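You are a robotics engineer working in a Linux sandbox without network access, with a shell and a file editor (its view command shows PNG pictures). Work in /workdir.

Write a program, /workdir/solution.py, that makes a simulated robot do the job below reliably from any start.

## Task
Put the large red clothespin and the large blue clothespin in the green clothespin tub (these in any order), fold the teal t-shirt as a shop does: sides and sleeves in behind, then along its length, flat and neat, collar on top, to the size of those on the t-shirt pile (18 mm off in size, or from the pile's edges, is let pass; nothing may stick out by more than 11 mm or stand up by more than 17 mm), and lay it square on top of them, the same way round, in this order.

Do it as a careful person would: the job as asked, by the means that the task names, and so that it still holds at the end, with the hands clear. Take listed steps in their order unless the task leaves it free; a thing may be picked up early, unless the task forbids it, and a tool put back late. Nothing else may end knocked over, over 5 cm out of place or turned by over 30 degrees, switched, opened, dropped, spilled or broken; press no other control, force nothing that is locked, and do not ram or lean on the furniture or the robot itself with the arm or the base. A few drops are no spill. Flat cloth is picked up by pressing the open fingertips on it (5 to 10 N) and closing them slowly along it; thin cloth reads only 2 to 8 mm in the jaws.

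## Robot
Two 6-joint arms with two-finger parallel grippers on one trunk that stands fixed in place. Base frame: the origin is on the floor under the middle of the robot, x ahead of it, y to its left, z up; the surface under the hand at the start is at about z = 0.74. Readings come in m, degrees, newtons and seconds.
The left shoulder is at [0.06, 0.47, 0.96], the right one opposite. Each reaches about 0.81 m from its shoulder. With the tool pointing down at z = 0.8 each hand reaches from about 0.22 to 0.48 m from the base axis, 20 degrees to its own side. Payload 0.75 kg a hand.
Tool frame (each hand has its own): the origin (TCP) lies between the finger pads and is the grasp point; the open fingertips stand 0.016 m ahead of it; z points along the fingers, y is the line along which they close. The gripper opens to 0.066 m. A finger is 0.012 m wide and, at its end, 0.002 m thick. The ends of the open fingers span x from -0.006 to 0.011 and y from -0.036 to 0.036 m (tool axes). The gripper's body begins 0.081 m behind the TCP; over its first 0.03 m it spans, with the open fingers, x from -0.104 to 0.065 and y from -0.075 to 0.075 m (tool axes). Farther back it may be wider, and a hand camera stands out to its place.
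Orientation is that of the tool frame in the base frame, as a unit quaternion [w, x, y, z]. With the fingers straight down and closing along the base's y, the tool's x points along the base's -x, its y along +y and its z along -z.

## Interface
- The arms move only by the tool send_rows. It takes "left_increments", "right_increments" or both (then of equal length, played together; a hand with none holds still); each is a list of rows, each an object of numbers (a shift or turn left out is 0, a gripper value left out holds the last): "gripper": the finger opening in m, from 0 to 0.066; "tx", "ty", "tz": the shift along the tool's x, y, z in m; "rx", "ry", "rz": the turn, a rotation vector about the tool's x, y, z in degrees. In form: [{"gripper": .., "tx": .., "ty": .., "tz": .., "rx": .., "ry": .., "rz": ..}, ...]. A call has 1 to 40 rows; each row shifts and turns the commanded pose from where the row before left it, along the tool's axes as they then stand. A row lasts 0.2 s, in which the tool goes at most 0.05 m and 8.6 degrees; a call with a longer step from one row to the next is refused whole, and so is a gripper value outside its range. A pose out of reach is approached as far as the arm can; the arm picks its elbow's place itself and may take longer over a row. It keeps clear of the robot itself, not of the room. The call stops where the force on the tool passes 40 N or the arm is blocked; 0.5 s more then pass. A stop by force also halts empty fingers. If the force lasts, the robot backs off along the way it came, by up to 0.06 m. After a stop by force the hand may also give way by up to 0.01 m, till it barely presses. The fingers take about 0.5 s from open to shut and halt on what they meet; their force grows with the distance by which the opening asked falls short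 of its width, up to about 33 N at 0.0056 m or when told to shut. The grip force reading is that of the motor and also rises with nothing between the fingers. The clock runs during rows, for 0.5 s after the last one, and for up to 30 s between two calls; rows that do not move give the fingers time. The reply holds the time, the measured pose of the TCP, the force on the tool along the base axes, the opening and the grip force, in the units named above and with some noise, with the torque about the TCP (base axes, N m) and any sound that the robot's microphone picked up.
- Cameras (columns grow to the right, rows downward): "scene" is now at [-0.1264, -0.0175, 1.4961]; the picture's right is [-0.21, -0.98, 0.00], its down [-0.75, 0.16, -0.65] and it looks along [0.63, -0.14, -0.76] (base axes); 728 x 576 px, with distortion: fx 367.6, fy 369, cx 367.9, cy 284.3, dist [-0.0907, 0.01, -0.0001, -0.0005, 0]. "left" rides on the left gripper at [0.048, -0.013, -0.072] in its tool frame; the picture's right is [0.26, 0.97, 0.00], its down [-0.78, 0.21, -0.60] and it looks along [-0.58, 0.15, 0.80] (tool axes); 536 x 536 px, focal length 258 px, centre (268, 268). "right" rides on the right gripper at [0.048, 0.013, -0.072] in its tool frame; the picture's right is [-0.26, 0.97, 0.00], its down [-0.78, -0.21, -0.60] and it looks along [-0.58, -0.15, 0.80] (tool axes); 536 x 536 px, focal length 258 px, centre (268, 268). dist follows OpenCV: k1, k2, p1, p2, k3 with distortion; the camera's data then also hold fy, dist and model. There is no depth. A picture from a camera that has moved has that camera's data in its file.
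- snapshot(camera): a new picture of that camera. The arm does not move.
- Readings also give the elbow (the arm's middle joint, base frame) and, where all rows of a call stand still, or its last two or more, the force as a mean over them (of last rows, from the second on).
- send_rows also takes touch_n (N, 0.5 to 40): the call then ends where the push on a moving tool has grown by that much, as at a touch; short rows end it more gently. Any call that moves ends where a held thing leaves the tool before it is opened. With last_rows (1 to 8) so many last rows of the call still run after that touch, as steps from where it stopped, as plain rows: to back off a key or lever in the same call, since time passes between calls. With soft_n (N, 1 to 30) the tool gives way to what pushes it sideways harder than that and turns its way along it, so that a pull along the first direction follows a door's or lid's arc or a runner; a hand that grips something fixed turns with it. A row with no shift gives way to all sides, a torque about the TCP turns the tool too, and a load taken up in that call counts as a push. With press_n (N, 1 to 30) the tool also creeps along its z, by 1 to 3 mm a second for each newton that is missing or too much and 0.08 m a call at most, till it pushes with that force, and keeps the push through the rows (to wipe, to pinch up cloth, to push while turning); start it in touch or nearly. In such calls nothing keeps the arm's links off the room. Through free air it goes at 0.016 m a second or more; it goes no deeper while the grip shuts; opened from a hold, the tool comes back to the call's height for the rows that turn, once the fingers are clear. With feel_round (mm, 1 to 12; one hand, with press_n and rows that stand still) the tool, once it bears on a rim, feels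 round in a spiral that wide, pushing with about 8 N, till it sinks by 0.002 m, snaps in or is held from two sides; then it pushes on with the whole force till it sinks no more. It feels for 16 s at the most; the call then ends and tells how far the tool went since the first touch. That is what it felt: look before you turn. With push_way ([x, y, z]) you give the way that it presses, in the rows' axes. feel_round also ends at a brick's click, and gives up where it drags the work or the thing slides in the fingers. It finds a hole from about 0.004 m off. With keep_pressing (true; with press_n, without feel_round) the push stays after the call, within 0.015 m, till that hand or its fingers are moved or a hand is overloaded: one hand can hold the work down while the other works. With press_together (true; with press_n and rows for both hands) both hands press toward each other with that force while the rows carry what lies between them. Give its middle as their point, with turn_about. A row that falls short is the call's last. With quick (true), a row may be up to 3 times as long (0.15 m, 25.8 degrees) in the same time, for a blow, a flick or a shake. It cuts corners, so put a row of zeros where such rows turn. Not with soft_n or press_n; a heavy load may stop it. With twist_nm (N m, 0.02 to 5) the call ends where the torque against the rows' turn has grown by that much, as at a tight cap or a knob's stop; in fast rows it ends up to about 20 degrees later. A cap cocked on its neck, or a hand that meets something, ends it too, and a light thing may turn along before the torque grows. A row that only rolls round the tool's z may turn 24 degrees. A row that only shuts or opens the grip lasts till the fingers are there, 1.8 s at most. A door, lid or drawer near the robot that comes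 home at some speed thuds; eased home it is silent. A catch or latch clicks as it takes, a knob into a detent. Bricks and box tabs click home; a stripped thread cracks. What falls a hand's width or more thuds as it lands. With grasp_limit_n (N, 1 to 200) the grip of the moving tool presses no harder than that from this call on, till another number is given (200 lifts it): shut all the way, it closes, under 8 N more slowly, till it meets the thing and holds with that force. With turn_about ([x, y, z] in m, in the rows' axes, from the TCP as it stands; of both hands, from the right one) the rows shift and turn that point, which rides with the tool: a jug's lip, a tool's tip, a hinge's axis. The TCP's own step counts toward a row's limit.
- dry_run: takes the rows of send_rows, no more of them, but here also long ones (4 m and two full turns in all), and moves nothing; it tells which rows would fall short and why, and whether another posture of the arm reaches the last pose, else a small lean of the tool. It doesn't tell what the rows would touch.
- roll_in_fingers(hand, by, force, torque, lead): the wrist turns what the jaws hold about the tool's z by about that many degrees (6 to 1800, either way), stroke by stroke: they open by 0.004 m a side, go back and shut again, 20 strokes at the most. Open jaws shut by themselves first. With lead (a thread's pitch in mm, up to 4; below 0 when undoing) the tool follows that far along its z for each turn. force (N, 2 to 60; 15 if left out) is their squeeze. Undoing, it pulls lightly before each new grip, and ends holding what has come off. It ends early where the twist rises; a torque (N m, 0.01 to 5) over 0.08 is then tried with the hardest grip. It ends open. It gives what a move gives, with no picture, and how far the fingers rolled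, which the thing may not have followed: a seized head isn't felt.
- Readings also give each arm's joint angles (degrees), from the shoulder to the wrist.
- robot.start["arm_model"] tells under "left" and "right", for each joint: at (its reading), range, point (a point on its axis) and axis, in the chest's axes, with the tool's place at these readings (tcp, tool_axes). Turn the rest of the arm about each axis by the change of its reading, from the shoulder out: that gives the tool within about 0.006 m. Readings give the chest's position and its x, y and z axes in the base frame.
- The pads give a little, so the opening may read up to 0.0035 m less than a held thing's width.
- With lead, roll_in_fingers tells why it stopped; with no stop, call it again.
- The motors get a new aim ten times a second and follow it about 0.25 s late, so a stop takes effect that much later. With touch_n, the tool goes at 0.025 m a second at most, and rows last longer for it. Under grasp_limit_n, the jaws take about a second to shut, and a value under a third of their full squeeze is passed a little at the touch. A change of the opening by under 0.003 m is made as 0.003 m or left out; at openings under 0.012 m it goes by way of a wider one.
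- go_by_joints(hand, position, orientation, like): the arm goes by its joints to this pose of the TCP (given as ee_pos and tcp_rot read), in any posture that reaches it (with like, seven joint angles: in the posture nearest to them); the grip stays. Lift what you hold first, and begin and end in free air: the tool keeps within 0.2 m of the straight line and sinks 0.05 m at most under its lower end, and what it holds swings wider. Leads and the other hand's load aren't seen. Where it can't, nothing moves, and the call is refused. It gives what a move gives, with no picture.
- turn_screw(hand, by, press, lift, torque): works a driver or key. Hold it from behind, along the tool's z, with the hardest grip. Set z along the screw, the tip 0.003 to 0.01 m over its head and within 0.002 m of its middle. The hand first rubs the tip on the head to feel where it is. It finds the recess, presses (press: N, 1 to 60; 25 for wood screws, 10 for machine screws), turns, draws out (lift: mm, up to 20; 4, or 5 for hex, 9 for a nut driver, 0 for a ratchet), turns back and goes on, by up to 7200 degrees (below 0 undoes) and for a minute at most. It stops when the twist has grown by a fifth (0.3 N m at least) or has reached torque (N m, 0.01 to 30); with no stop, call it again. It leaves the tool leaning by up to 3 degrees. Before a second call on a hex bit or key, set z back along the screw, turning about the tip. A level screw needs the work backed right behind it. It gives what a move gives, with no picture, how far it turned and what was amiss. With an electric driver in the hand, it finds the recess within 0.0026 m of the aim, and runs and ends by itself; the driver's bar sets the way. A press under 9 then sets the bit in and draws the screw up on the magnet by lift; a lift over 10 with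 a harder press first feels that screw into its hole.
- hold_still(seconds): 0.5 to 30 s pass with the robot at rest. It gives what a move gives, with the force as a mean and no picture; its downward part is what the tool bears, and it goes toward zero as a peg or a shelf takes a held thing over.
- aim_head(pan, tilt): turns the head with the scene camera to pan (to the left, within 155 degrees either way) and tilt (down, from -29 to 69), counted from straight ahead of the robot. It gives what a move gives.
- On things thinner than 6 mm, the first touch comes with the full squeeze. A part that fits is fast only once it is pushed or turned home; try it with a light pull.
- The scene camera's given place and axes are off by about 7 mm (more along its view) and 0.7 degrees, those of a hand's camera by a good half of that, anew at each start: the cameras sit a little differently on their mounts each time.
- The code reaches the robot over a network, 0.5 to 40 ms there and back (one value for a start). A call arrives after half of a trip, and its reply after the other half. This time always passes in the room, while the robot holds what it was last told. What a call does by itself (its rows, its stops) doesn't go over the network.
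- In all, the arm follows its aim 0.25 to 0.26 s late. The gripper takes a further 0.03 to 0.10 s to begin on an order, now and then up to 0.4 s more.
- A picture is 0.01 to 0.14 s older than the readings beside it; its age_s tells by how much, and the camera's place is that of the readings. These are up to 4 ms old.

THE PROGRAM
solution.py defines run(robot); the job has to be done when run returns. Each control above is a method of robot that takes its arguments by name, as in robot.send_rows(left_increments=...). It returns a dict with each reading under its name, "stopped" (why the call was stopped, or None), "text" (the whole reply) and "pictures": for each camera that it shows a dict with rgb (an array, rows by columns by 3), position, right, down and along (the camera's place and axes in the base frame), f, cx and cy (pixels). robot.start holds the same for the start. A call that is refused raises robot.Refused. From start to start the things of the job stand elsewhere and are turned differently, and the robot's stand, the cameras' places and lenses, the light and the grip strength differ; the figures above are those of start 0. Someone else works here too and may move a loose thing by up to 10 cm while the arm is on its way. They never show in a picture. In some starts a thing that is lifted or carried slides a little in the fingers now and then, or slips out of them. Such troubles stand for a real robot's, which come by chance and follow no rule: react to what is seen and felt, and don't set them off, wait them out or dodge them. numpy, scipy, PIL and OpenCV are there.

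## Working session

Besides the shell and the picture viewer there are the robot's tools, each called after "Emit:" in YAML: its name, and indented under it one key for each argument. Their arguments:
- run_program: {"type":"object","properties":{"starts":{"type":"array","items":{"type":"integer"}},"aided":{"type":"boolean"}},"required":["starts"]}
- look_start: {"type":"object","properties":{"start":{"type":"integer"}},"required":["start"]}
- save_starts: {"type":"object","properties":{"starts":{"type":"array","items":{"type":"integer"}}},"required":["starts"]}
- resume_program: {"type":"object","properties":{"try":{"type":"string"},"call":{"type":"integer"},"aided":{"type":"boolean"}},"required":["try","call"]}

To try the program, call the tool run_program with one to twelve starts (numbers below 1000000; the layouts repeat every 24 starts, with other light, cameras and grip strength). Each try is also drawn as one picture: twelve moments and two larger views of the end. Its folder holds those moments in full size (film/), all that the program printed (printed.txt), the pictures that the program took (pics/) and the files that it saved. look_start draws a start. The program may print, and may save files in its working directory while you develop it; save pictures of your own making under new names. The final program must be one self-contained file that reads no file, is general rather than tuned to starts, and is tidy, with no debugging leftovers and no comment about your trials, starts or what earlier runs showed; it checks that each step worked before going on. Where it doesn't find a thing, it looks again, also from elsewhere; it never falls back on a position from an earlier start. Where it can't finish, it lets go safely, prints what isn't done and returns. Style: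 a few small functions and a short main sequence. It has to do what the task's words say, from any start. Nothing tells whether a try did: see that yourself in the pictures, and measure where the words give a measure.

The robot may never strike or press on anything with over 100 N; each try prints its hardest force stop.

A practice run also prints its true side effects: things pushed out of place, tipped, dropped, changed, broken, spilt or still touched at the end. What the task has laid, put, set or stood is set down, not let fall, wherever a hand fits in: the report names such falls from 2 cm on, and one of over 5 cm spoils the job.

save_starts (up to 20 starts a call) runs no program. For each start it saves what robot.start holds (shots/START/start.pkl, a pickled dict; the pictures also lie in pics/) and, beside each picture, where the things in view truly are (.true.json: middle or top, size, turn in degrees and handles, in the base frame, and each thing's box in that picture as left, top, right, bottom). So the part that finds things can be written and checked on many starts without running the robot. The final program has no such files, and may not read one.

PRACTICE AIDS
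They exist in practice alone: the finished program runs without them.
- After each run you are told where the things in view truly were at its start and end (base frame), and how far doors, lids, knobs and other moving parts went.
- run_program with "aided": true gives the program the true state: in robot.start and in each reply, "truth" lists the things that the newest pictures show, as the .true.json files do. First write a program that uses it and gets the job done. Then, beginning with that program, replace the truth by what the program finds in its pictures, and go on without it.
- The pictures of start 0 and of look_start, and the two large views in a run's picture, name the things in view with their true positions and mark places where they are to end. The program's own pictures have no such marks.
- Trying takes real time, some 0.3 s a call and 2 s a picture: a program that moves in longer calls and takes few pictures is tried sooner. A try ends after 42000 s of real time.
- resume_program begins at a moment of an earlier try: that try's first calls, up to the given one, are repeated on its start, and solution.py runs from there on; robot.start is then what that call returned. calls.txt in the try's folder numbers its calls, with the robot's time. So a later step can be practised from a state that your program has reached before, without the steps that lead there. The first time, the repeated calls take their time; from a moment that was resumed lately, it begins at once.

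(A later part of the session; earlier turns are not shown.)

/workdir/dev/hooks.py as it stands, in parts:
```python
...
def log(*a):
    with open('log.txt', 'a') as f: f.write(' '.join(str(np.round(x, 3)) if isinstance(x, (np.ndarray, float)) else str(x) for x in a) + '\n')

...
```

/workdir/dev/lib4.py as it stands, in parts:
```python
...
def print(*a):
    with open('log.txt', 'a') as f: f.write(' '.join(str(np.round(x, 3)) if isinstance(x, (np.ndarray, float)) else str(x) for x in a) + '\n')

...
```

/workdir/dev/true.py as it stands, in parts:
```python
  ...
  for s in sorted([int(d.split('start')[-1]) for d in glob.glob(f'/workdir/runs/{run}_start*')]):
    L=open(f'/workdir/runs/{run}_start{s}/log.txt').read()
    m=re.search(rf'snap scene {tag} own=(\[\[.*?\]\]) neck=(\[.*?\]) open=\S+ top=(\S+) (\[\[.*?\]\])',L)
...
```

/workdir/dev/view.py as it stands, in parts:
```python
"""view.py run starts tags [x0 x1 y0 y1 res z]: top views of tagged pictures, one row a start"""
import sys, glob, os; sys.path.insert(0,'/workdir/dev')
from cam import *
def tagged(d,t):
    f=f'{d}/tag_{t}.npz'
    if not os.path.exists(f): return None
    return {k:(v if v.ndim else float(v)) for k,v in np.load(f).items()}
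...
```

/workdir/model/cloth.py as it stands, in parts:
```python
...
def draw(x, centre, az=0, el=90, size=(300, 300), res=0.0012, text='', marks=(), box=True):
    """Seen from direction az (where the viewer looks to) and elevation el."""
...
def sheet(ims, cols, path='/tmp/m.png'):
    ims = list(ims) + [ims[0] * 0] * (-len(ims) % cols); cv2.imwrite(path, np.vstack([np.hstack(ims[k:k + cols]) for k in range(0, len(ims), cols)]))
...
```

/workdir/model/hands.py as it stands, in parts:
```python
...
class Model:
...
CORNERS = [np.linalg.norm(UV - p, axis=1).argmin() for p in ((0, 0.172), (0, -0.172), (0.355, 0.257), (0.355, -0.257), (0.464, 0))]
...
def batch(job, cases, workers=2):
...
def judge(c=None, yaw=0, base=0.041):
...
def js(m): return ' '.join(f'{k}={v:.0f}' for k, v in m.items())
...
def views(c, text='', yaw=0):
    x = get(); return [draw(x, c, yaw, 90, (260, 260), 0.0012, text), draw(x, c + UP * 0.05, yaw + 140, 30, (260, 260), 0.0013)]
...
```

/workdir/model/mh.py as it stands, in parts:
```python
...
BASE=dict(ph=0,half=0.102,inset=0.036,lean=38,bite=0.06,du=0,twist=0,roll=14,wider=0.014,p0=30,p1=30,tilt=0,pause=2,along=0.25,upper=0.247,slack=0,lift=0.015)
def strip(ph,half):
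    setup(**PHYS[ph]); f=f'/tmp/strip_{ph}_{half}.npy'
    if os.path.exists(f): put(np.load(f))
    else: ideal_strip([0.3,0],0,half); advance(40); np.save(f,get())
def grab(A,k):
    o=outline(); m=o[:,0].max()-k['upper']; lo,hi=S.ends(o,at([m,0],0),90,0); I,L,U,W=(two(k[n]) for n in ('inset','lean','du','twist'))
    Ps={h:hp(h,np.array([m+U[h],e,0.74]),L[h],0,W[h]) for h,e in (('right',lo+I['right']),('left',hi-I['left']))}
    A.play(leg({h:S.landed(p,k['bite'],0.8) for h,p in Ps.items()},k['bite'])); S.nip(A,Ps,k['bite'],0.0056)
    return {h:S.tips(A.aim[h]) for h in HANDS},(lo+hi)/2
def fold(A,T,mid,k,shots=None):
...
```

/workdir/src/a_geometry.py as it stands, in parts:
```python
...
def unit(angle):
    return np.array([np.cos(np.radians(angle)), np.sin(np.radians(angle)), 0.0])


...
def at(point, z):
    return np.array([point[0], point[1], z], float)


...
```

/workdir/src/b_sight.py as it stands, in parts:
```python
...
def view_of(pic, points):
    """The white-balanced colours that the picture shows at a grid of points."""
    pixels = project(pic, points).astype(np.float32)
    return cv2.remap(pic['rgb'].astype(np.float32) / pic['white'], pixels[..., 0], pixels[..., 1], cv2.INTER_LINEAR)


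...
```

```bash
cd /workdir/model && cat hands.py && sed -n 1,200p cloth.py
```

```text
"""Ideal hands on the cloth model, driven by the program's own legs."""
from cloth import *
import cloth as C, types
S = types.ModuleType('S'); exec(''.join(open(f'/workdir/src/{f}.py').read() for f in ('a_geometry', 'b_sight', 'c_arms', 'd_shirt')), S.__dict__)
unit, at, UP, leg, pose_at, rot, HANDS, SIDE, Rot = S.unit, S.at, S.UP, S.leg, S.pose_at, S.rot, S.HANDS, S.SIDE, S.Rot
Z0 = UP * 0.74
def outline(*a, **k):
    x = get(); im = np.zeros(S.GRID.shape[:2], np.uint8); q = ((x[:, :2] - S.GRID[0, 0, :2])[:, ::-1] / S.CELL * 16).astype(np.int32)
    for t in q[TRI]: cv2.fillConvexPoly(im, t, 1, 8, 4)
    line = max(cv2.findContours(im, cv2.RETR_EXTERNAL, cv2.CHAIN_APPROX_NONE)[0], key=cv2.contourArea)
    return S.GRID[line[:, 0, 1], line[:, 0, 0]]
S.cloth = outline; S.offset = lambda *a: np.zeros(3)
class Model:
    def __init__(s, slip=0.15, deep=0.012, floor=0.0):
        s.aim = {h: pose_at([0.33, 0.5 * SIDE[h], 1.0], 0) for h in HANDS}; s.now = dict(s.aim); s.open = dict.fromkeys(HANDS, 0.066)
        s.grip = dict.fromkeys(HANDS); s.slip, s.deep, s.t, s.film, s.every, s.floor = slip, deep, 0, [], None, floor
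    def pose(s, h): return s.aim[h]
    def width(s, h): return 0.007 if s.grip[h] else s.open[h]
    def holds(s, h): return bool(s.grip[h])
    def look(s, *a): return {}
    def learn(s, *a): pass
    def frame(s, h):
        p = s.now[h]; R = rot(p).as_matrix(); o = p[:3] - Z0
        low = min((o + R @ [x, 0, 0.016])[2] for x in (-0.006, 0.011))
        return o + UP * max(0, s.floor + 0.004 - low), R, low
    def marks(s):
        return [(o + R @ [0.002, 0, 0.016], o + R @ [0.002, 0, -0.05]) for o, R, _ in map(s.frame, HANDS)]
    def tick(s, widths):
        x = get(); rows = []; h0 = PAR.a[0]
        for h in HANDS:
            o, R, low = s.frame(h); g = s.grip[h]; w = s.open[h]; s.open[h] = w2 = w + np.clip(widths[h] - w, -0.0008, 0.0015)
            if g is None and w2 < w - 1e-5 and low < s.floor + 0.006:
                xs = (-0.005, 0.003, 0.010); zs = [(R @ [k, 0, 0])[2] for k in xs]; pts = []
                for k, z in zip(xs, zs):
                    if z < min(zs) + 0.0045:
                        for side in (-1, 1):
                            layers = bary(o + R @ [k, side * w * (1 - s.slip) / 2, 0.016])
                            pts += [[ids, ws, k, side, len(layers) - n - 0.5, (ws @ x[ids])[2]] for n, (ids, ws) in enumerate(layers)]
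                g = s.grip[h] = dict(pts=pts, w=w, fixed=None, n=0) if pts else None
            if g and w2 > 0.008 and w2 > w: g = s.grip[h] = None
            if not g: continue
            g['n'] += 1
            if g['fixed'] is None:
                part = 1 - w2 / g['w']; goals = []
                for ids, ws, k, side, layer, z in g['pts']:
                    p = o + R @ [k, side * ((1 - part) * g['w'] * (1 - s.slip) / 2 + part * layer * h0 * 0.9), 0.016]
                    p[2] = max(s.floor + layer * h0 * (1 - part) + part * h0 * 0.6, z - g['n'] * 0.001); goals.append((ids, ws, p))
                if part < 0.35:
                    q = (x - o) @ R; c = np.mean([p for *_, p in goals], 0); near = np.hypot(*(x - c)[:, :2].T) < 0.3 * w2; X.a[:N, 2][near] += 0.0004; P.a[:N, 2][near] += 0.0004
                if w2 < 1e-4:
                    q = (x - o) @ R; inside = (abs(q[:, 0] - 0.0025) < 0.0085 + 0.12 * (0.016 - q[:, 2])) & (q[:, 2] < 0.017) & (q[:, 2] > 0.016 - s.deep) & (abs(q[:, 1]) < 0.012)
                    g['fixed'] = [(ids, ws, (p - o) @ R) for ids, ws, p in goals] + [(np.array([i, i, i]), np.array([1.0, 0, 0]), q[i]) for i in np.flatnonzero(inside)]
                rows += goals
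            else: rows += [(ids, ws, o + R @ q) for ids, ws, q in g['fixed']]
            if g['fixed'] is None or g.get('last') is None: g['last'] = None
        f = AT.a.view(np.float32); n = len(rows)
        if n:
            ids, ws, goal = (np.array(c) for c in zip(*rows)); key = ids.tobytes()
            start = f[:n, 8:11].copy() if key == getattr(s, 'key', None) else (ws[..., None] * x[ids]).sum(1); s.key = key
            AT.a[:n, :3] = ids * 16; f[:n, 4:7] = ws; f[:n, 8:11] = start; f[:n, 12:15] = (goal - start) * DT / 0.01; f[:n, 16:19] = (1 / (ws ** 2).sum(1))[:, None]
        else: s.key = None
        CNT.a[3] = n * 80; advance(round(0.001 / DT)); s.t += 0.01
        if s.every and round(s.t * 100) % round(s.every * 100) == 0: s.shot(f'{s.t:.1f}')
    def shot(s, name=''): s.film.append((name, get(), s.marks()))
    def play(s, *legs):
        widths = dict(s.open)
        for poses, opening, step, count in list(legs) + [leg([], rows=2)]:
            goals = {h: s.aim[h] if poses.get(h) is None else poses[h] for h in HANDS}; w0 = dict(widths)
            count = max(count, *(S.rows_needed(s.aim[h], goals[h], step) for h in HANDS))
            if opening == 0: count += 1
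            w1 = {h: opening if h in poses and opening is not None else w0[h] for h in HANDS}
            if not any(s.grip.values()) and abs(D.a[:N]).max() < 0.004 * DT and all(w1[h] >= w0[h] or goals[h][2] > 0.775 + s.floor for h in HANDS):
                s.aim.update(goals); s.now = dict(goals); s.open = dict(w1); widths = w1; continue
            for k in np.linspace(0, 1, count * 20 + 1)[1:]:
                for h in HANDS:
                    s.now[h] = s.now[h] + (s.aim[h] + (goals[h] - s.aim[h]) * k - s.now[h]) * 0.1; widths[h] = w0[h] + (w1[h] - w0[h]) * k
                s.tick(widths)
            s.aim.update(goals)
def flat(origin, angle, face=1):
    put(np.array([*origin[:2], PAR.a[0] * (0.53 + 0.53 * TWO)]) + UV[:, :1] * unit(angle) + UV[:, 1:] * unit(angle + 90) * face + PLY[:, None] * UP * face * PAR.a[0] * 0.53)
def ideal_strip(origin, angle, half=0.095, face=1):
    h = PAR.a[0]; r = 0.0075 if TWO else 0.006; k = half - r - TWO * h / 2; v = abs(UV[:, 1]) - k; ph = (v / r).clip(0, np.pi); sg = np.sign(UV[:, 1]); rr = r + PLY * h * 0.53
    y = sg * (np.minimum(abs(UV[:, 1]), k) + rr * np.sin(ph) - (v - np.pi * r).clip(0)); z = r + rr * np.cos(ph) + (h * 2.2 if TWO else 0.0055) * (UV[:, 1] > 0) * ((v - 0.03) / 0.02).clip(0, 1)
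    put(at(origin, h * 0.6 * (1 + TWO)) + UV[:, :1] * unit(angle) + y[:, None] * unit(angle + 90) * face + (z if face > 0 else 2 * r - z)[:, None] * UP); advance(60)
CORNERS = [np.linalg.norm(UV - p, axis=1).argmin() for p in ((0, 0.172), (0, -0.172), (0.355, 0.257), (0.355, -0.257), (0.464, 0))]
def measure(c, yaw, base=0.041):
    x = get(); u, v = (x - c) @ unit(yaw), (x - c) @ unit(yaw + 90); z = x[:, 2] - base + PAR.a[0] / 2
    ws = [np.ptp(v[(u > a) & (u < b)]) + 0.004 if ((u > a) & (u < b)).any() else 0 for a, b in ((-0.2, -0.07), (-0.04, 0.03), (0.06, 0.2))]
    cell = np.round(np.c_[u, v] / 0.015).astype(int) @ [100, 1]; top = np.array([z[cell == k].max() for k in np.unique(cell)])
    return dict(u0=u.min() - 0.002, u1=u.max() + 0.002, v0=v.min() - 0.002, v1=v.max() + 0.002, w0=ws[0], w1=ws[1], w2=ws[2], top=z.max(), med=np.median(top))
def mm(m): return ' '.join(f'{k}={v * 1000:.0f}' for k, v in m.items())
def site(near=0.285, left=0.55): return types.SimpleNamespace(near=near, left=left, y=0.0)
def batch(job, cases, workers=2):
    import multiprocessing as mp, pickle
    pipes = []
    for k in range(workers):
        r, w = os.pipe()
        if os.fork() == 0:
            out = []
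            for i in range(k, len(cases), workers):
                try: out.append((i, job(cases[i])))
                except Exception as e:
                    import traceback; traceback.print_exc(); out.append((i, None))
            with os.fdopen(w, 'wb') as f: pickle.dump(out, f)
        os.close(w); pipes.append(r)
    out = {}
    for r in pipes:
        with os.fdopen(r, 'rb') as f: out.update(pickle.load(f))
    return [out[i] for i in range(len(cases))]
def judge(c=None, yaw=0, base=0.041):
    x = get(); c = x.mean(0) if c is None else c; u, v = (x - c) @ unit(yaw), (x - c) @ unit(yaw + 90); z = x[:, 2] - base + PAR.a[0] / 2
    im = np.zeros((400, 400), np.uint8); q = ((np.c_[v, u] * 1000 + 200) * 16).astype(np.int32)
    for t in q[TRI]: cv2.fillConvexPoly(im, t, 1, 8, 4)
    im = cv2.dilate(im, np.ones((3, 3))); r, k = np.nonzero(im); rows, cols = np.unique(r), np.unique(k)
    rows, cols = rows[12:-25], cols[12:-12]
    L, R = 399 - im[rows, ::-1].argmax(1), im[rows].argmax(1); F, Nn = 399 - im[::-1][:, cols].argmax(0), im[:, cols].argmax(0)
    med = np.median; cell = np.round(np.c_[u, v] / 0.015).astype(int) @ [100, 1]; top = np.array([z[cell == j].max() for j in np.unique(cell)])
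    return dict(W=med(L) - med(R), Wx=np.ptp(k), L=med(F) - med(Nn), Lx=np.ptp(r), sL=k.max() - med(L), sR=med(R) - k.min(), sN=med(Nn) - r.min(), sF=r.max() - med(F),
                cu=(r.max() + r.min()) / 2 - 200, cv=(k.max() + k.min()) / 2 - 200, top=z.max() * 1000, up=(z.max() - med(top)) * 1000)
def js(m): return ' '.join(f'{k}={v:.0f}' for k, v in m.items())
PHYS = [dict(length=0.015, shear=0.3, squeeze=0.15, h=0.003), dict(length=0.018, shear=0.15, squeeze=0.15, h=0.003), dict(length=0.015, shear=1, squeeze=0.5, h=0.0026),
        dict(length=0.014, shear=0.3, squeeze=0.15, h=0.0026, muc=0.9, mut=0.8, mup=0.9), dict(length=0.016, shear=0.15, squeeze=0.15, h=0.0026, muc=0.35, mut=0.7, mup=0.7)]
def views(c, text='', yaw=0):
    x = get(); return [draw(x, c, yaw, 90, (260, 260), 0.0012, text), draw(x, c + UP * 0.05, yaw + 140, 30, (260, 260), 0.0013)]
import copy, pickle, itertools, time
def save(A): return [a.a.copy() for a in (X, P, D, SLIP, AT, CNT, BOX)], copy.deepcopy(A)
def load(st):
    for a, b in zip((X, P, D, SLIP, AT, CNT, BOX), st[0]): a.a[:] = b
    return copy.deepcopy(st[1])
"""Single-sheet cloth model (table top at z = 0) for trying out folds."""
import sys, cv2; sys.path[:0] = ['/workdir/model', '/workdir']
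from jit import *
from scipy.spatial import cKDTree
import os
E = float(os.environ.get('EDGE', 0.0101))
HALF = [(0, 0.172), (0.272, 0.172), (0.275, 0.186), (0.272, 0.21), (0.355, 0.257), (0.42, 0.175), (0.48, 0.055), (0.467, 0.025)]
POLY = np.array(HALF + [(0.464, 0)] + [(u, -v) for u, v in HALF[::-1]], np.float32)
def mesh():
    nu, nv = int(0.5 / E) + 1, int(0.27 / E) + 1
    G = np.stack(np.meshgrid(np.arange(nu) * E, np.arange(-nv, nv + 1) * E, indexing='ij'), -1); ids = np.arange(G[..., 0].size).reshape(G.shape[:2]); G = G.reshape(-1, 2)
    T = []
    for i in range(nu - 1):
        for j in range(2 * nv):
            a, b, c, d = ids[i, j], ids[i + 1, j], ids[i + 1, j + 1], ids[i, j + 1]
            T += [(a, b, c), (a, c, d)] if (i + j + nv) % 2 else [(a, b, d), (b, c, d)]
    T = np.array([t for t in T if cv2.pointPolygonTest(POLY, tuple(map(float, G[list(t)].mean(0))), True) > 0.08 * E])
    used, T = np.unique(T, return_inverse=True); T = T.reshape(-1, 3); G = G[used]; G0 = G.copy()
    ed = {}
    for t in T:
        for k in range(3): ed.setdefault(tuple(sorted((t[k], t[(k + 1) % 3]))), []).append(t[(k + 2) % 3])
    rim = np.concatenate([np.linspace(a, b, 400) for a, b in zip(POLY, np.roll(POLY, -1, 0))])
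    for v in {v for e, o in ed.items() if len(o) == 1 for v in e}:
        d = rim[np.linalg.norm(rim - G[v], axis=1).argmin()] - G[v]; n = np.linalg.norm(d); G[v] += d * min(1, 0.35 * E / (n + 1e-9))
    return G, G0, T, ed
def tube(G, G0, T, ed):
    rim = np.array(sorted({v for e, o in ed.items() if len(o) == 1 for v in e})); p = np.c_[G[:, 0], abs(G[:, 1])]
    seams = np.concatenate([np.linspace(HALF[k], HALF[k + 1], 300) for k in (0, 1, 2, 4, 5)])
    d = cKDTree(seams).query(p)[0]; sewn = np.zeros(len(G), bool); sewn[rim[d[rim] < 0.5 * E]] = True
    twin = np.arange(len(G)); twin[~sewn] = len(G) + np.arange((~sewn).sum()); back = T[~sewn[T].all(1)]
    ply = np.r_[(~sewn) * 1.0, -np.ones((~sewn).sum())]; dist = cKDTree(G[sewn]).query(G)[0]
    TB = twin[back][:, ::-1]; ed = {}
    for n, TT in enumerate((T, TB)):
        e1 = {}
        for t in TT:
            for k in range(3): e1.setdefault(tuple(sorted((t[k], t[(k + 1) % 3]))), []).append(t[(k + 2) % 3])
        for e, o in e1.items(): ed.setdefault(e, o)
    return np.r_[G, G[~sewn]], np.r_[G0, G0[~sewn]], np.r_[T, TB], ed, ply, ply * np.r_[dist, dist[~sewn]]
TWO = int(os.environ.get('PLIES', 2)) == 2
if TWO: UV, UV0, TRI, EDGES, PLY, DEPTH = tube(*mesh())
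else: UV, UV0, TRI, EDGES = mesh(); PLY = DEPTH = np.zeros(len(UV))
N, M = len(UV), len(TRI); DT = float(os.environ.get('DT', 0.001)); FN = 400
X, P, D, ANCH = Arr((N + FN, 4)), Arr((N + FN, 4)), Arr((N + FN, 4)), Arr((N, 4))
ED = Arr((len(EDGES), 8), np.int32); BE = Arr((len(EDGES), 12), np.int32); TR = Arr((M + 1, 8), np.int32); ROW = Arr((N + FN, 4), np.int32)
START = Arr(64 ** 3 + 200 * 64, np.int32); CAND = Arr((600000, 4), np.int32); SLIP = Arr(((N + FN) * 32, 4)); REST = Arr((N + FN, 4)); TRC = Arr((M + 1, 4))
AT = Arr((400, 20), np.int32); CNT = Arr(8, np.int32); PAR = Arr(16); BOX = Arr((8, 4)); CT = Arr((M, 4), np.int32)
H, MUC, MUT, DAMP, MUP, MUF, FRONT, RF, TOL = (4 * k for k in range(9))
def closest(p, a, b, c):
    e1, e2, w = b - a, c - a, p - a
    d11, d12, d22, w1, w2 = e1.dot(e1), e1.dot(e2), e2.dot(e2), w.dot(e1), w.dot(e2)
    inv = 1 / (d11 * d22 - d12 * d12 + 1e-14)
    s, t = (d22 * w1 - d12 * w2) * inv, (d11 * w2 - d12 * w1) * inv
    out = s.min(t).min(1 - s - t)
    s.set(s.max(0)); t.set(t.max(0)); k = 1 / (s + t).max(1); s.set(s * k); t.set(t * k)
    return s, t, w - e1 * s - e2 * t, out
@kernel
def find():
    n = I(0)
    with For(I(0), CNT.i(None, 16), 16) as i:
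        p, r = X.v(i), REST.v(i)
        for dx in (-1, 0, 1):
            for dy in (-1, 0, 1):
                row = ROW.i(i); d = 4 * (dx * 4096 + dy * 64); j, end = START.i(row, d - 4), START.i(row, d + 8); del row
                with For(j, end, 16):
                    q = TRC.v(j) - p
                    with If(q.dot(q) < (0.75 * E + 0.005) ** 2):
                        t = CT.i(j); q = TR.v(t, 16) - r
                        with If(q.dot(q) > (1.3 * E) ** 2):
                            s, u, dv, out = closest(p, X.v(TR.i(t)), X.v(TR.i(t, 4)), X.v(TR.i(t, 8)))
                            lim = PAR.f(None, H) + 0.003
                            with If(dv.dot(dv) < lim * lim):
                                CAND.put(n, i); CAND.put(n, t, 4); CAND.put(n, i * 32 + TR.i(t, 12), 8); n += 16
                            del s, u, dv, out, lim
                        del t
                del j, end
    CNT.put(None, n, 8)
def contacts(lo, hi, own):
    with For(lo, hi, 16) as k:
        i, t = CAND.i(k), CAND.i(k, 4); a, b, c = TR.i(t), TR.i(t, 4), TR.i(t, 8); del t
        s, u, dv, out = closest(X.v(i), X.v(a), X.v(b), X.v(c)); d2 = dv.dot(dv) + 1e-12; h = PAR.f(None, H if own else RF)
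        with If(d2 < h * h):
          with If(out > PAR.f(None, TOL)):
            d = d2.sqrt(); n = dv / d; depth = (h - d).min(0.0004); r = 1 - s - u; w = 1 / (r * r + s * s + u * u + own)
            rel = lambda A: A.v(i) - A.v(a) * r - A.v(b) * s - A.v(c) * u
            m = CAND.i(k, 8); true = SLIP.v(m) + rel(D); trial = true + (dv - rel(P)); trial = trial - n * trial.dot(n)
            f = trial * (depth * PAR.f(None, MUC if own else MUF) * (trial.dot(trial) + 1e-18).rsqrt()).min(1)
            true = true - trial + f; SLIP.put(m, true - n * true.dot(n)); del m
            g = (f - n * depth) * w
            if own: X.put(i, X.v(i) - g)
            X.add(a, g * r); X.add(b, g * s); X.add(c, g * u)
def floor(p, i, n, depth, mu):
    t = p - P.v(i); t = t - n * t.dot(n)
    p.set(p + n * depth - t * (depth * PAR.f(None, mu) * (t.dot(t) + 1e-18).rsqrt()).min(1))
@kernel
def steps():
    with For(I(0), 5, 1):
        with For(I(0), N * 16, 16) as i:
            x = X.v(i); d = x - P.v(i); D.put(i, d); P.put(i, x); X.put(i, x + d * PAR.f(None, DAMP) + (0, 0, -9.81 * DT * DT, 0))
        with For(I(N * 16), CNT.i(None, 16), 16) as i:
            x = X.v(i); P.put(i, x); X.put(i, x + D.v(i))
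        with For(I(0), CNT.i(None, 4), 48) as k:
            ids = [BE.i(k, 4 * j) for j in range(4)]; ws = [BE.f(k, 16 + 4 * j) for j in range(4)]; xs = [X.v(j) for j in ids]
            c = ((xs[1] - xs[0]) * ws[1] + (xs[2] - xs[0]) * ws[2] + (xs[3] - xs[0]) * ws[3])
            c = c / (BE.f(k, 32) + BE.f(k, 36) * (1 - (c.dot(c) * BE.f(k, 40)).min(0.85)))
            for j, w, x in zip(ids, ws, xs): X.put(j, x - c * w)
            del ids, ws, xs, j, w, x, c
        for it in range(2):
            with For(I(0), CNT.i(None, 12), 80) as k:
                goal = AT.v(k, 32); goal = goal + AT.v(k, 48) * 0.5; AT.put(k, goal, 32)
                ids = [AT.i(k, 4 * j) for j in range(3)]; ws = [AT.f(k, 16 + 4 * j) for j in range(3)]
                c = (goal - X.v(ids[0]) * ws[0] - X.v(ids[1]) * ws[1] - X.v(ids[2]) * ws[2]) * AT.v(k, 64)
                for j, w in zip(ids, ws): X.add(j, c * w)
                del ids, ws, j, w, c, goal
            with For(I(0), len(EDGES) * 32, 32) as k:
                a, b = ED.i(k), ED.i(k, 4); p, q = X.v(a), X.v(b); d = q - p
                c = 1 - ED.f(k, 8) / (d.dot(d) + 1e-14).sqrt(); d = d * (c * ED.f(k, 12)).max(c * ED.f(k, 16))
                X.put(a, p + d); X.put(b, q - d); del a, b, p, q, d, c
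        contacts(I(0), CNT.i(None, 20), 1); contacts(CNT.i(None, 20), CNT.i(None, 8), 0)
        with For(I(0), N * 16, 16) as i:
            p = X.v(i); r = PAR.f(None, H) * 0.5; depth = r - p.lane(2)
            with If(depth > 0):
                e = PAR.f(None, FRONT) - p.lane(0)
                with If(e < 0): floor(p, i, K((0, 0, 1., 0)), depth, MUT)
                with If(e > 0):
                    q = e * (-1., 0, 0, 0) + (p.lane(2) + 0.006).max(0) * (0, 0, 1., 0); l = q.dot(q).sqrt()
                    with If(l < r + 0.006): floor(p, i, q / l, r + 0.006 - l, MUT)
            q = p - BOX.v(); u, v = BOX.v(None, 16), BOX.v(None, 32); o = q.dot(u) * (1., 0, 0, 0) + q.dot(v) * (0, 1., 0, 0) + q * (0, 0, 1., 0)
            o = o - o.min(BOX.v(None, 48)).max(-BOX.v(None, 48)); l = (o.dot(o) + 1e-14).sqrt(); depth = r + 0.008 - l
            with If(depth > 0): floor(p, i, (u * o.lane(0) + v * o.lane(1) + o * (0, 0, 1., 0)) / l, depth.min(0.001), MUP)
            X.put(i, p)
def colour(items):
    """Orders constraints so that neighbours in the list share no vertex."""
    seen, out = {}, []
    for it in items:
        c = 0
        while any((v, c) in seen for v in it): c += 1
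        seen.update({(v, c): 1 for v in it}); out.append(c)
    return np.argsort(out, kind='stable')
def setup(length=0.017, shear=0.3, squeeze=0.05, h=0.0042, muc=0.6, mut=0.5, mup=0.7, drag=2.0, front=-9, muf=0.8):
    es = list(EDGES); es = np.array(es)[colour(es)]; f = ED.a.view(np.float32); ED.a[:, :2] = es * 16
    f[:, 2] = np.linalg.norm(UV[es[:, 0]] - UV[es[:, 1]], axis=1); diag = np.linalg.norm(UV0[es[:, 0]] - UV0[es[:, 1]], axis=1) > 1.2 * E
    f[:, 3] = np.where(diag, shear, 1) * 0.5; f[:, 4] = np.where(diag, min(shear, squeeze), squeeze) * 0.5
    qs = [(*e, *o) for e, o in EDGES.items() if len(o) == 2]; qs = np.array(qs)[colour(qs)]; x = UV[qs]
    cross = lambda a, b: abs(a[:, 0] * b[:, 1] - a[:, 1] * b[:, 0]); cot = lambda a, b: (a * b).sum(1) / cross(a, b)
    e0, e1, e2, e3, e4 = x[:, 1] - x[:, 0], x[:, 2] - x[:, 0], x[:, 3] - x[:, 0], x[:, 2] - x[:, 1], x[:, 3] - x[:, 1]
    c1, c2, c3, c4 = cot(e0, e1), cot(e0, e2), cot(-e0, e3), cot(-e0, e4); Kk = np.c_[c3 + c4, c1 + c2, -c1 - c3, -c2 - c4]
    k = 9.81 * length ** 3 / E ** 2 * 2 / (cross(e0, e1) + cross(e0, e2)) * DT * DT
    f = BE.a.view(np.float32); n = len(qs); BE.a[:n, :4] = qs * 16; f[:n, 4:8] = Kk; f[:n, 8] = (Kk ** 2).sum(1); f[:n, 9] = 1 / k; f[:n, 10] = 0.8 / 4 / (e0 ** 2).sum(1); CNT.a[1] = n * 48
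    TR.a[:M, :3] = TRI * 16; TR.a[:M, 3] = (np.arange(M) * 2654435761 >> 11) % 32 * 16; TR.a.view(np.float32)[:M, 4:6] = UV[TRI].mean(1)
    REST.a[:N, :2] = UV; REST.a[:N, 2] = DEPTH * 0.9; TR.a.view(np.float32)[:M, 6] = DEPTH[TRI].mean(1) * 0.9; REST.a[N:] = 9
    PAR.a[:9] = h, muc, mut, 1 - drag * DT, mup, muf, front, h / 2 + 0.002, -0.25; CNT.a[3] = 0; CNT.a[4] = N * 16; pile(None)
def pile(c, yaw=0):
    a = np.radians(yaw); BOX.a[:] = 0; BOX.a[0, :2] = (9, 9) if c is None else c[:2]
    BOX.a[1, :2] = np.cos(a), np.sin(a); BOX.a[2, :2] = -np.sin(a), np.cos(a); BOX.a[3, :3] = 0.114, 0.0995, 0.033
def put(x):
    X.a[:N, :3] = x; P.a[:] = X.a; D.a[:] = 0; SLIP.a[:] = 0
def get(): return X.a[:N, :3].astype(float)
CELL = 0.75 * E + 0.005; TF = TRI.T.copy()
def cells(p):
    c = (p[:, :3] * np.float32(1 / CELL) + np.float32(641)).astype(np.int32) & 63
    return (c[:, 0].clip(0, 63) + 1) * 4096 + c[:, 1] * 64 + c[:, 2]
def advance(n=1):
    for _ in range(n):
        x = X.a; c = (x.take(TF[0], 0) + x.take(TF[1], 0) + x.take(TF[2], 0)) * np.float32(1 / 3); nv = CNT.a[4] // 16
        lo = x[:N, :3].min(0) - 2.01 * CELL
        def ids(p): q = ((p[:, :3] - lo) * np.float32(1 / CELL)).astype(np.int32).clip(1, 60); return q[:, 0] * 4096 + q[:, 1] * 64 + q[:, 2]
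        t, r = ids(c), ids(x[:nv]); order = t.argsort(); t = t[order]; TRC.a[:M] = c[order]; CT.a[:, 0] = order * 32; ROW.a[:nv, 0] = r * 4
        top = max(t[-1], r.max()) + 4200; START.a[:top] = np.repeat(np.arange(M + 1, dtype=np.int32) * 16, np.diff(t, prepend=-1, append=top - 1))
        find(); n = CNT.a[2] // 16; CNT.a[5] = np.searchsorted(CAND.a[:n, 0], N * 16) * 16
        steps(); steps()
def bary(p, radius=0.001):
    """All layers under a point (seen from above): vertex ids, weights, top first."""
    x = get(); a, b, c = (x[TRI[:, k]] for k in range(3)); e1, e2, w = b - a, c - a, p[:2] - a[:, :2]
    det = e1[:, 0] * e2[:, 1] - e1[:, 1] * e2[:, 0] + 1e-15; s = (w[:, 0] * e2[:, 1] - w[:, 1] * e2[:, 0]) / det; t = (e1[:, 0] * w[:, 1] - e1[:, 1] * w[:, 0]) / det
    hit = np.flatnonzero((s >= 0) & (t >= 0) & (s + t <= 1)); out = [(TRI[k], np.array([1 - s[k] - t[k], s[k], t[k]])) for k in hit]
    return sorted(out, key=lambda o: -(o[1] @ x[o[0]])[2])
PART = np.select([abs(UV[TRI].mean(1)[:, 1]) > 0.175, abs(UV[TRI].mean(1)[:, 1]) > 0.1, UV[TRI].mean(1)[:, 0] > 0.445], [2, 1, 3], 0)
TINT = np.array([[[160, 160, 60], [90, 190, 90], [60, 200, 230], [200, 120, 200]], [[200, 110, 70], [70, 70, 200], [40, 130, 240], [160, 60, 160]]], float)
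def draw(x, centre, az=0, el=90, size=(300, 300), res=0.0012, text='', marks=(), box=True):
    """Seen from direction az (where the viewer looks to) and elevation el."""
    a, e = np.radians([az, el]); fw = np.array([np.cos(a) * np.cos(e), np.sin(a) * np.cos(e), -np.sin(e)]); rt = np.array([np.sin(a), -np.cos(a), 0]); dn = np.cross(fw, rt)
    px = lambda p: ((np.stack([(p - centre) @ rt, (p - centre) @ dn], -1) / res + np.array(size) / 2) * 16).astype(np.int32)
    im = np.full((size[1], size[0], 3), 240, np.uint8); t = x[TRI]; n = np.cross(t[:, 1] - t[:, 0], t[:, 2] - t[:, 0]); n /= np.linalg.norm(n, axis=1)[:, None] + 1e-12
    vn = np.zeros_like(x); [np.add.at(vn, TRI[:, k], n) for k in range(3)]; sn = vn[TRI].sum(1); sn /= np.linalg.norm(sn, axis=1)[:, None] + 1e-12
    back = n @ fw > 0; rear = back ^ (PLY[TRI].sum(1) < 0); light = -fw * 0.75 - dn * 0.45 - rt * 0.48; col = TINT[rear * 1, PART] * (0.3 + 0.8 * (np.where(back, -1, 1) * (sn @ light)).clip(0))[:, None]; q = px(t)
    for k in np.argsort(-t.mean(1) @ fw): cv2.fillConvexPoly(im, q[k], col[k].tolist(), 8, 4)
    if box and BOX.a[0, 0] < 8:
        cv2.polylines(im, [px(np.array([BOX.a[0, :3] + BOX.a[1, :3] * 0.122 * i + BOX.a[2, :3] * 0.1075 * j + [0, 0, 0.041] for i, j in ((1, 1), (1, -1), (-1, -1), (-1, 1))]))], True, (0, 0, 0), 1, 16, 4)
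    for m in marks: cv2.line(im, tuple(map(int, px(m[0]))), tuple(map(int, px(m[1]))), (0, 0, 0), 2, 16, 4)
    for k, line in enumerate(text.split('\n')): cv2.putText(im, line, (3, 12 + 13 * k), 0, 0.38, (0, 0, 0), 1, 16)
    return im
def sheet(ims, cols, path='/tmp/m.png'):
    ims = list(ims) + [ims[0] * 0] * (-len(ims) % cols); cv2.imwrite(path, np.vstack([np.hstack(ims[k:k + cols]) for k in range(0, len(ims), cols)]))
if __name__ == '__main__':
    import time; ims = []
    for L in (0.016, 0.02, 0.025, 0.03):
        setup(L); r = 0.006; v = abs(UV[:, 1]) - 0.09; ph = (v / r).clip(0, np.pi); sg = np.sign(UV[:, 1])
        x = np.c_[UV[:, 0], sg * (np.minimum(abs(UV[:, 1]), 0.09) + r * np.sin(ph) - (v - np.pi * r).clip(0)), 0.003 + r * (1 + np.cos(ph)) + 0.006 * (UV[:, 1] > 0) * (ph > 3) * (v > 0.07)]
        put(x); t0 = time.time(); advance(150); x = get(); print(N, time.time() - t0, CNT.a[2] // 16, x[:, 2].max(), x[UV[:, 0] < 0.2, 2].max(), np.ptp(x[:, 1]), abs(D.a[:N]).max())
        ims += [draw(x, [0.24, 0, 0], 90, el, (500, 250)) for el in (90, -90)] + [draw(x, [0.24, 0, 0], 0, 8, (500, 250), 0.0005)]
```

```bash
cd /workdir && python3 - <<'E'
import sys,re; sys.path.insert(0,'/workdir/dev')
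from view import *
import types
S=types.ModuleType('S'); exec(''.join(open(f'/workdir/src/{f}.py').read() for f in ('a_geometry','b_sight')),S.__dict__)
ims=[]
for s in (0,1,3,4,5,6,7,10,15,16,17,23):
    d=f'/workdir/runs/025_start{s}'; L=open(d+'/log.txt').read()
    P=eval(re.search(r'PILE end0 (.*)',L)[1]); c=S.at(P['orange'][0],0); a=P['orange'][1]+90
    for t,sg in (('sideL1',1),('sideR1',-1)):
        p=tagged(d,t); u,z=np.meshgrid(np.arange(-0.16,0.16,0.0007),np.arange(0.85,0.73,-0.0007))
        pts=c+u[...,None]*S.unit(a)+sg*0.09*S.unit(a+90)+z[...,None]*S.UP
        im=np.clip(S.view_of(p,pts)**0.7*255,0,255).astype(np.uint8)[:,:,::-1].copy(); cv2.putText(im,f'{s} {t}',(3,13),0,0.45,(0,0,255),1); ims.append(im)
cv2.imwrite('/tmp/m.png',np.vstack([np.hstack(ims[k:k+4]) for k in range(0,24,4)]))
E
```

```text
(no output)
```

View /tmp/m.png

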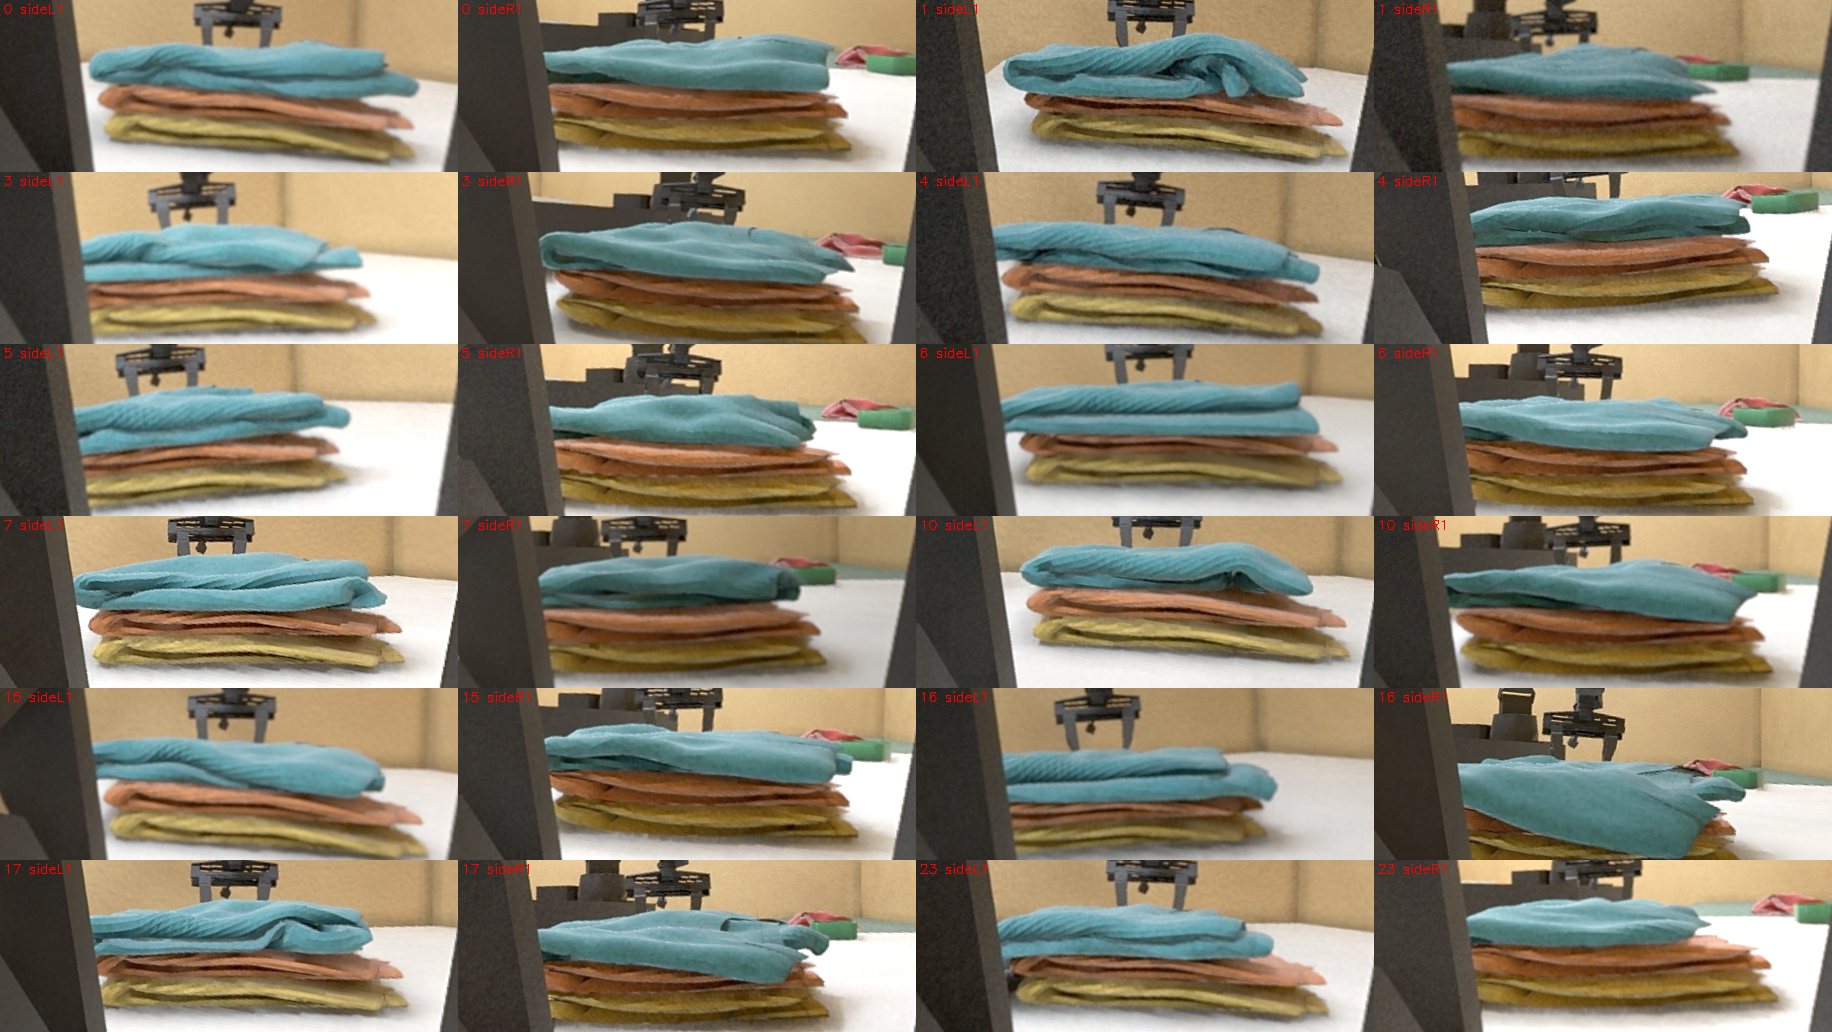

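```bash
cd /workdir && python3 - <<'E'
import re,numpy as np
SK={0:(6,18),1:(None,-27),3:(-31,-17),4:(-24,-7),5:(-29,-73),6:(None,-32),7:(-10,-45),10:(-40,-4),15:(29,17),16:(-72,-79),17:(-15,-15),23:(None,-35)}
for s in sorted(SK,key=lambda s:np.mean([x for x in SK[s] if x is not None])):
    L=open(f'/workdir/runs/025_start{s}/log.txt').read(); out=[]
    for m in re.finditer(r'snap left (\w+?)L\d+ \n<< offset (.*)\n#\d+ snap right \w+ \n<< offset (.*)',L):
        out.append((m[1][:9],np.round((np.array(eval(m[2]))-eval(m[3]))[:2]*1000).astype(int).tolist()))
    print(s,SK[s],out)
E
cd model; export OMP_NUM_THREADS=1 OPENBLAS_NUM_THREADS=1; cat > /tmp/s1.py <<'E'
import sys; sys.path.insert(0,'/workdir/model')
from mh import *
def job(var):
    k={**BASE,**dict(half=0.098,inset=0.055,upper=0.238,roll=22,lean=32,p0=36,p1=14),**var}
    strip(k['ph'],k['half']); x0=get(); A=Model(); T,mid=grab(A,k); c=fold(A,T,mid,k); x=get(); d=(x-x0)[CORNERS,1]*1000
    print(var,'skew %d'%(d[4]-d[:2].mean()),'hem u',np.round((x[CORNERS[:2],0]-c[0])*1000),js(judge(c)),flush=True)
    return views(c,str(var).replace("'",''))[:1]+[draw(x,c,0,-90,(260,260),0.0012)]
cases=[dict(ph=p,du=(d/2,-d/2),along=a) for p in (0,3) for d,a in ((0,0.25),(0.008,0.25),(0,0.225),(0,0.285))]
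sheet(sum(batch(job,cases),[]),8)
E
python3 /tmp/s1.py
```

```text
16 (-72, -79) [('laybyhem', [1, 1]), ('laybyside', [9, -10]), ('takefarfo', [-3, 8])]
5 (-29, -73) [('laybyhem', [-8, -5]), ('laybyside', [-2, -4]), ('takefarfo', [-6, 4])]
23 (None, -35) [('laybyhem', [-2, 6]), ('laybyside', [4, 3]), ('takefarfo', [-5, 10])]
6 (None, -32) [('laybyhem', [0, 3]), ('laybyside', [13, 3]), ('takefarfo', [0, 2])]
7 (-10, -45) [('laybyhem', [-4, -6]), ('laybyside', [4, 0]), ('laybyside', [-5, -2]), ('laybyside', [0, -2]), ('takefarfo', [-1, -4])]
1 (None, -27) [('laybyhem', [1, -3]), ('laybyside', [-2, 1]), ('takefarfo', [-1, 2])]
3 (-31, -17) [('laybyhem', [-4, -5]), ('laybyside', [9, -10]), ('takefarfo', [0, -2])]
10 (-40, -4) [('laybyhem', [-8, -6]), ('laybyside', [2, 8]), ('takefarfo', [-5, -3])]
4 (-24, -7) [('laybyhem', [-6, 6]), ('laybyside', [-8, 2]), ('takefarfo', [-6, 9])]
17 (-15, -15) [('laybyhem', [3, 0]), ('laybyside', [12, -1]), ('takefarfo', [1, -4])]
0 (6, 18) [('laybyhem', [2, 9]), ('laybyside', [-3, 3]), ('takefarfo', [2, 6])]
15 (29, 17) [('laybyhem', [-1, 7]), ('laybyside', [-13, 3]), ('takefarfo', [2, 4])]
{'ph': 0, 'du': (0.004, -0.004), 'along': 0.25} skew 13 hem u [116. 108.] W=205 Wx=214 L=232 Lx=246 sL=6 sR=3 sN=2 sF=12 cu=2 cv=7 top=45 up=17
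{'ph': 0, 'du': (0.0, 0.0), 'along': 0.25} skew -2 hem u [111. 111.] W=200 Wx=212 L=235 Lx=242 sL=8 sR=4 sN=2 sF=5 cu=-2 cv=4 top=39 up=10
{'ph': 0, 'du': (0.0, 0.0), 'along': 0.225} skew 0 hem u [100.  85.] W=209 Wx=217 L=232 Lx=248 sL=3 sR=5 sN=2 sF=14 cu=-8 cv=2 top=41 up=10
{'ph': 0, 'du': (0.0, 0.0), 'along': 0.285} skew 7 hem u [111. 111.] W=201 Wx=210 L=234 Lx=241 sL=6 sR=3 sN=1 sF=6 cu=-2 cv=4 top=42 up=15
{'ph': 3, 'du': (0.0, 0.0), 'along': 0.25} skew -4 hem u [115. 108.] W=198 Wx=203 L=233 Lx=244 sL=2 sR=3 sN=3 sF=8 cu=1 cv=-0 top=35 up=8
{'ph': 3, 'du': (0.004, -0.004), 'along': 0.25} skew 16 hem u [116.  92.] W=198 Wx=206 L=234 Lx=242 sL=2 sR=6 sN=3 sF=5 cu=1 cv=2 top=39 up=11
{'ph': 3, 'du': (0.0, 0.0), 'along': 0.225} skew -2 hem u [112. 101.] W=198 Wx=203 L=230 Lx=243 sL=4 sR=1 sN=2 sF=12 cu=-0 cv=2 top=37 up=9
{'ph': 3, 'du': (0.0, 0.0), 'along': 0.285} skew 7 hem u [115. 113.] W=200 Wx=205 L=235 Lx=242 sL=1 sR=4 sN=2 sF=5 cu=1 cv=2 top=34 up=10
```

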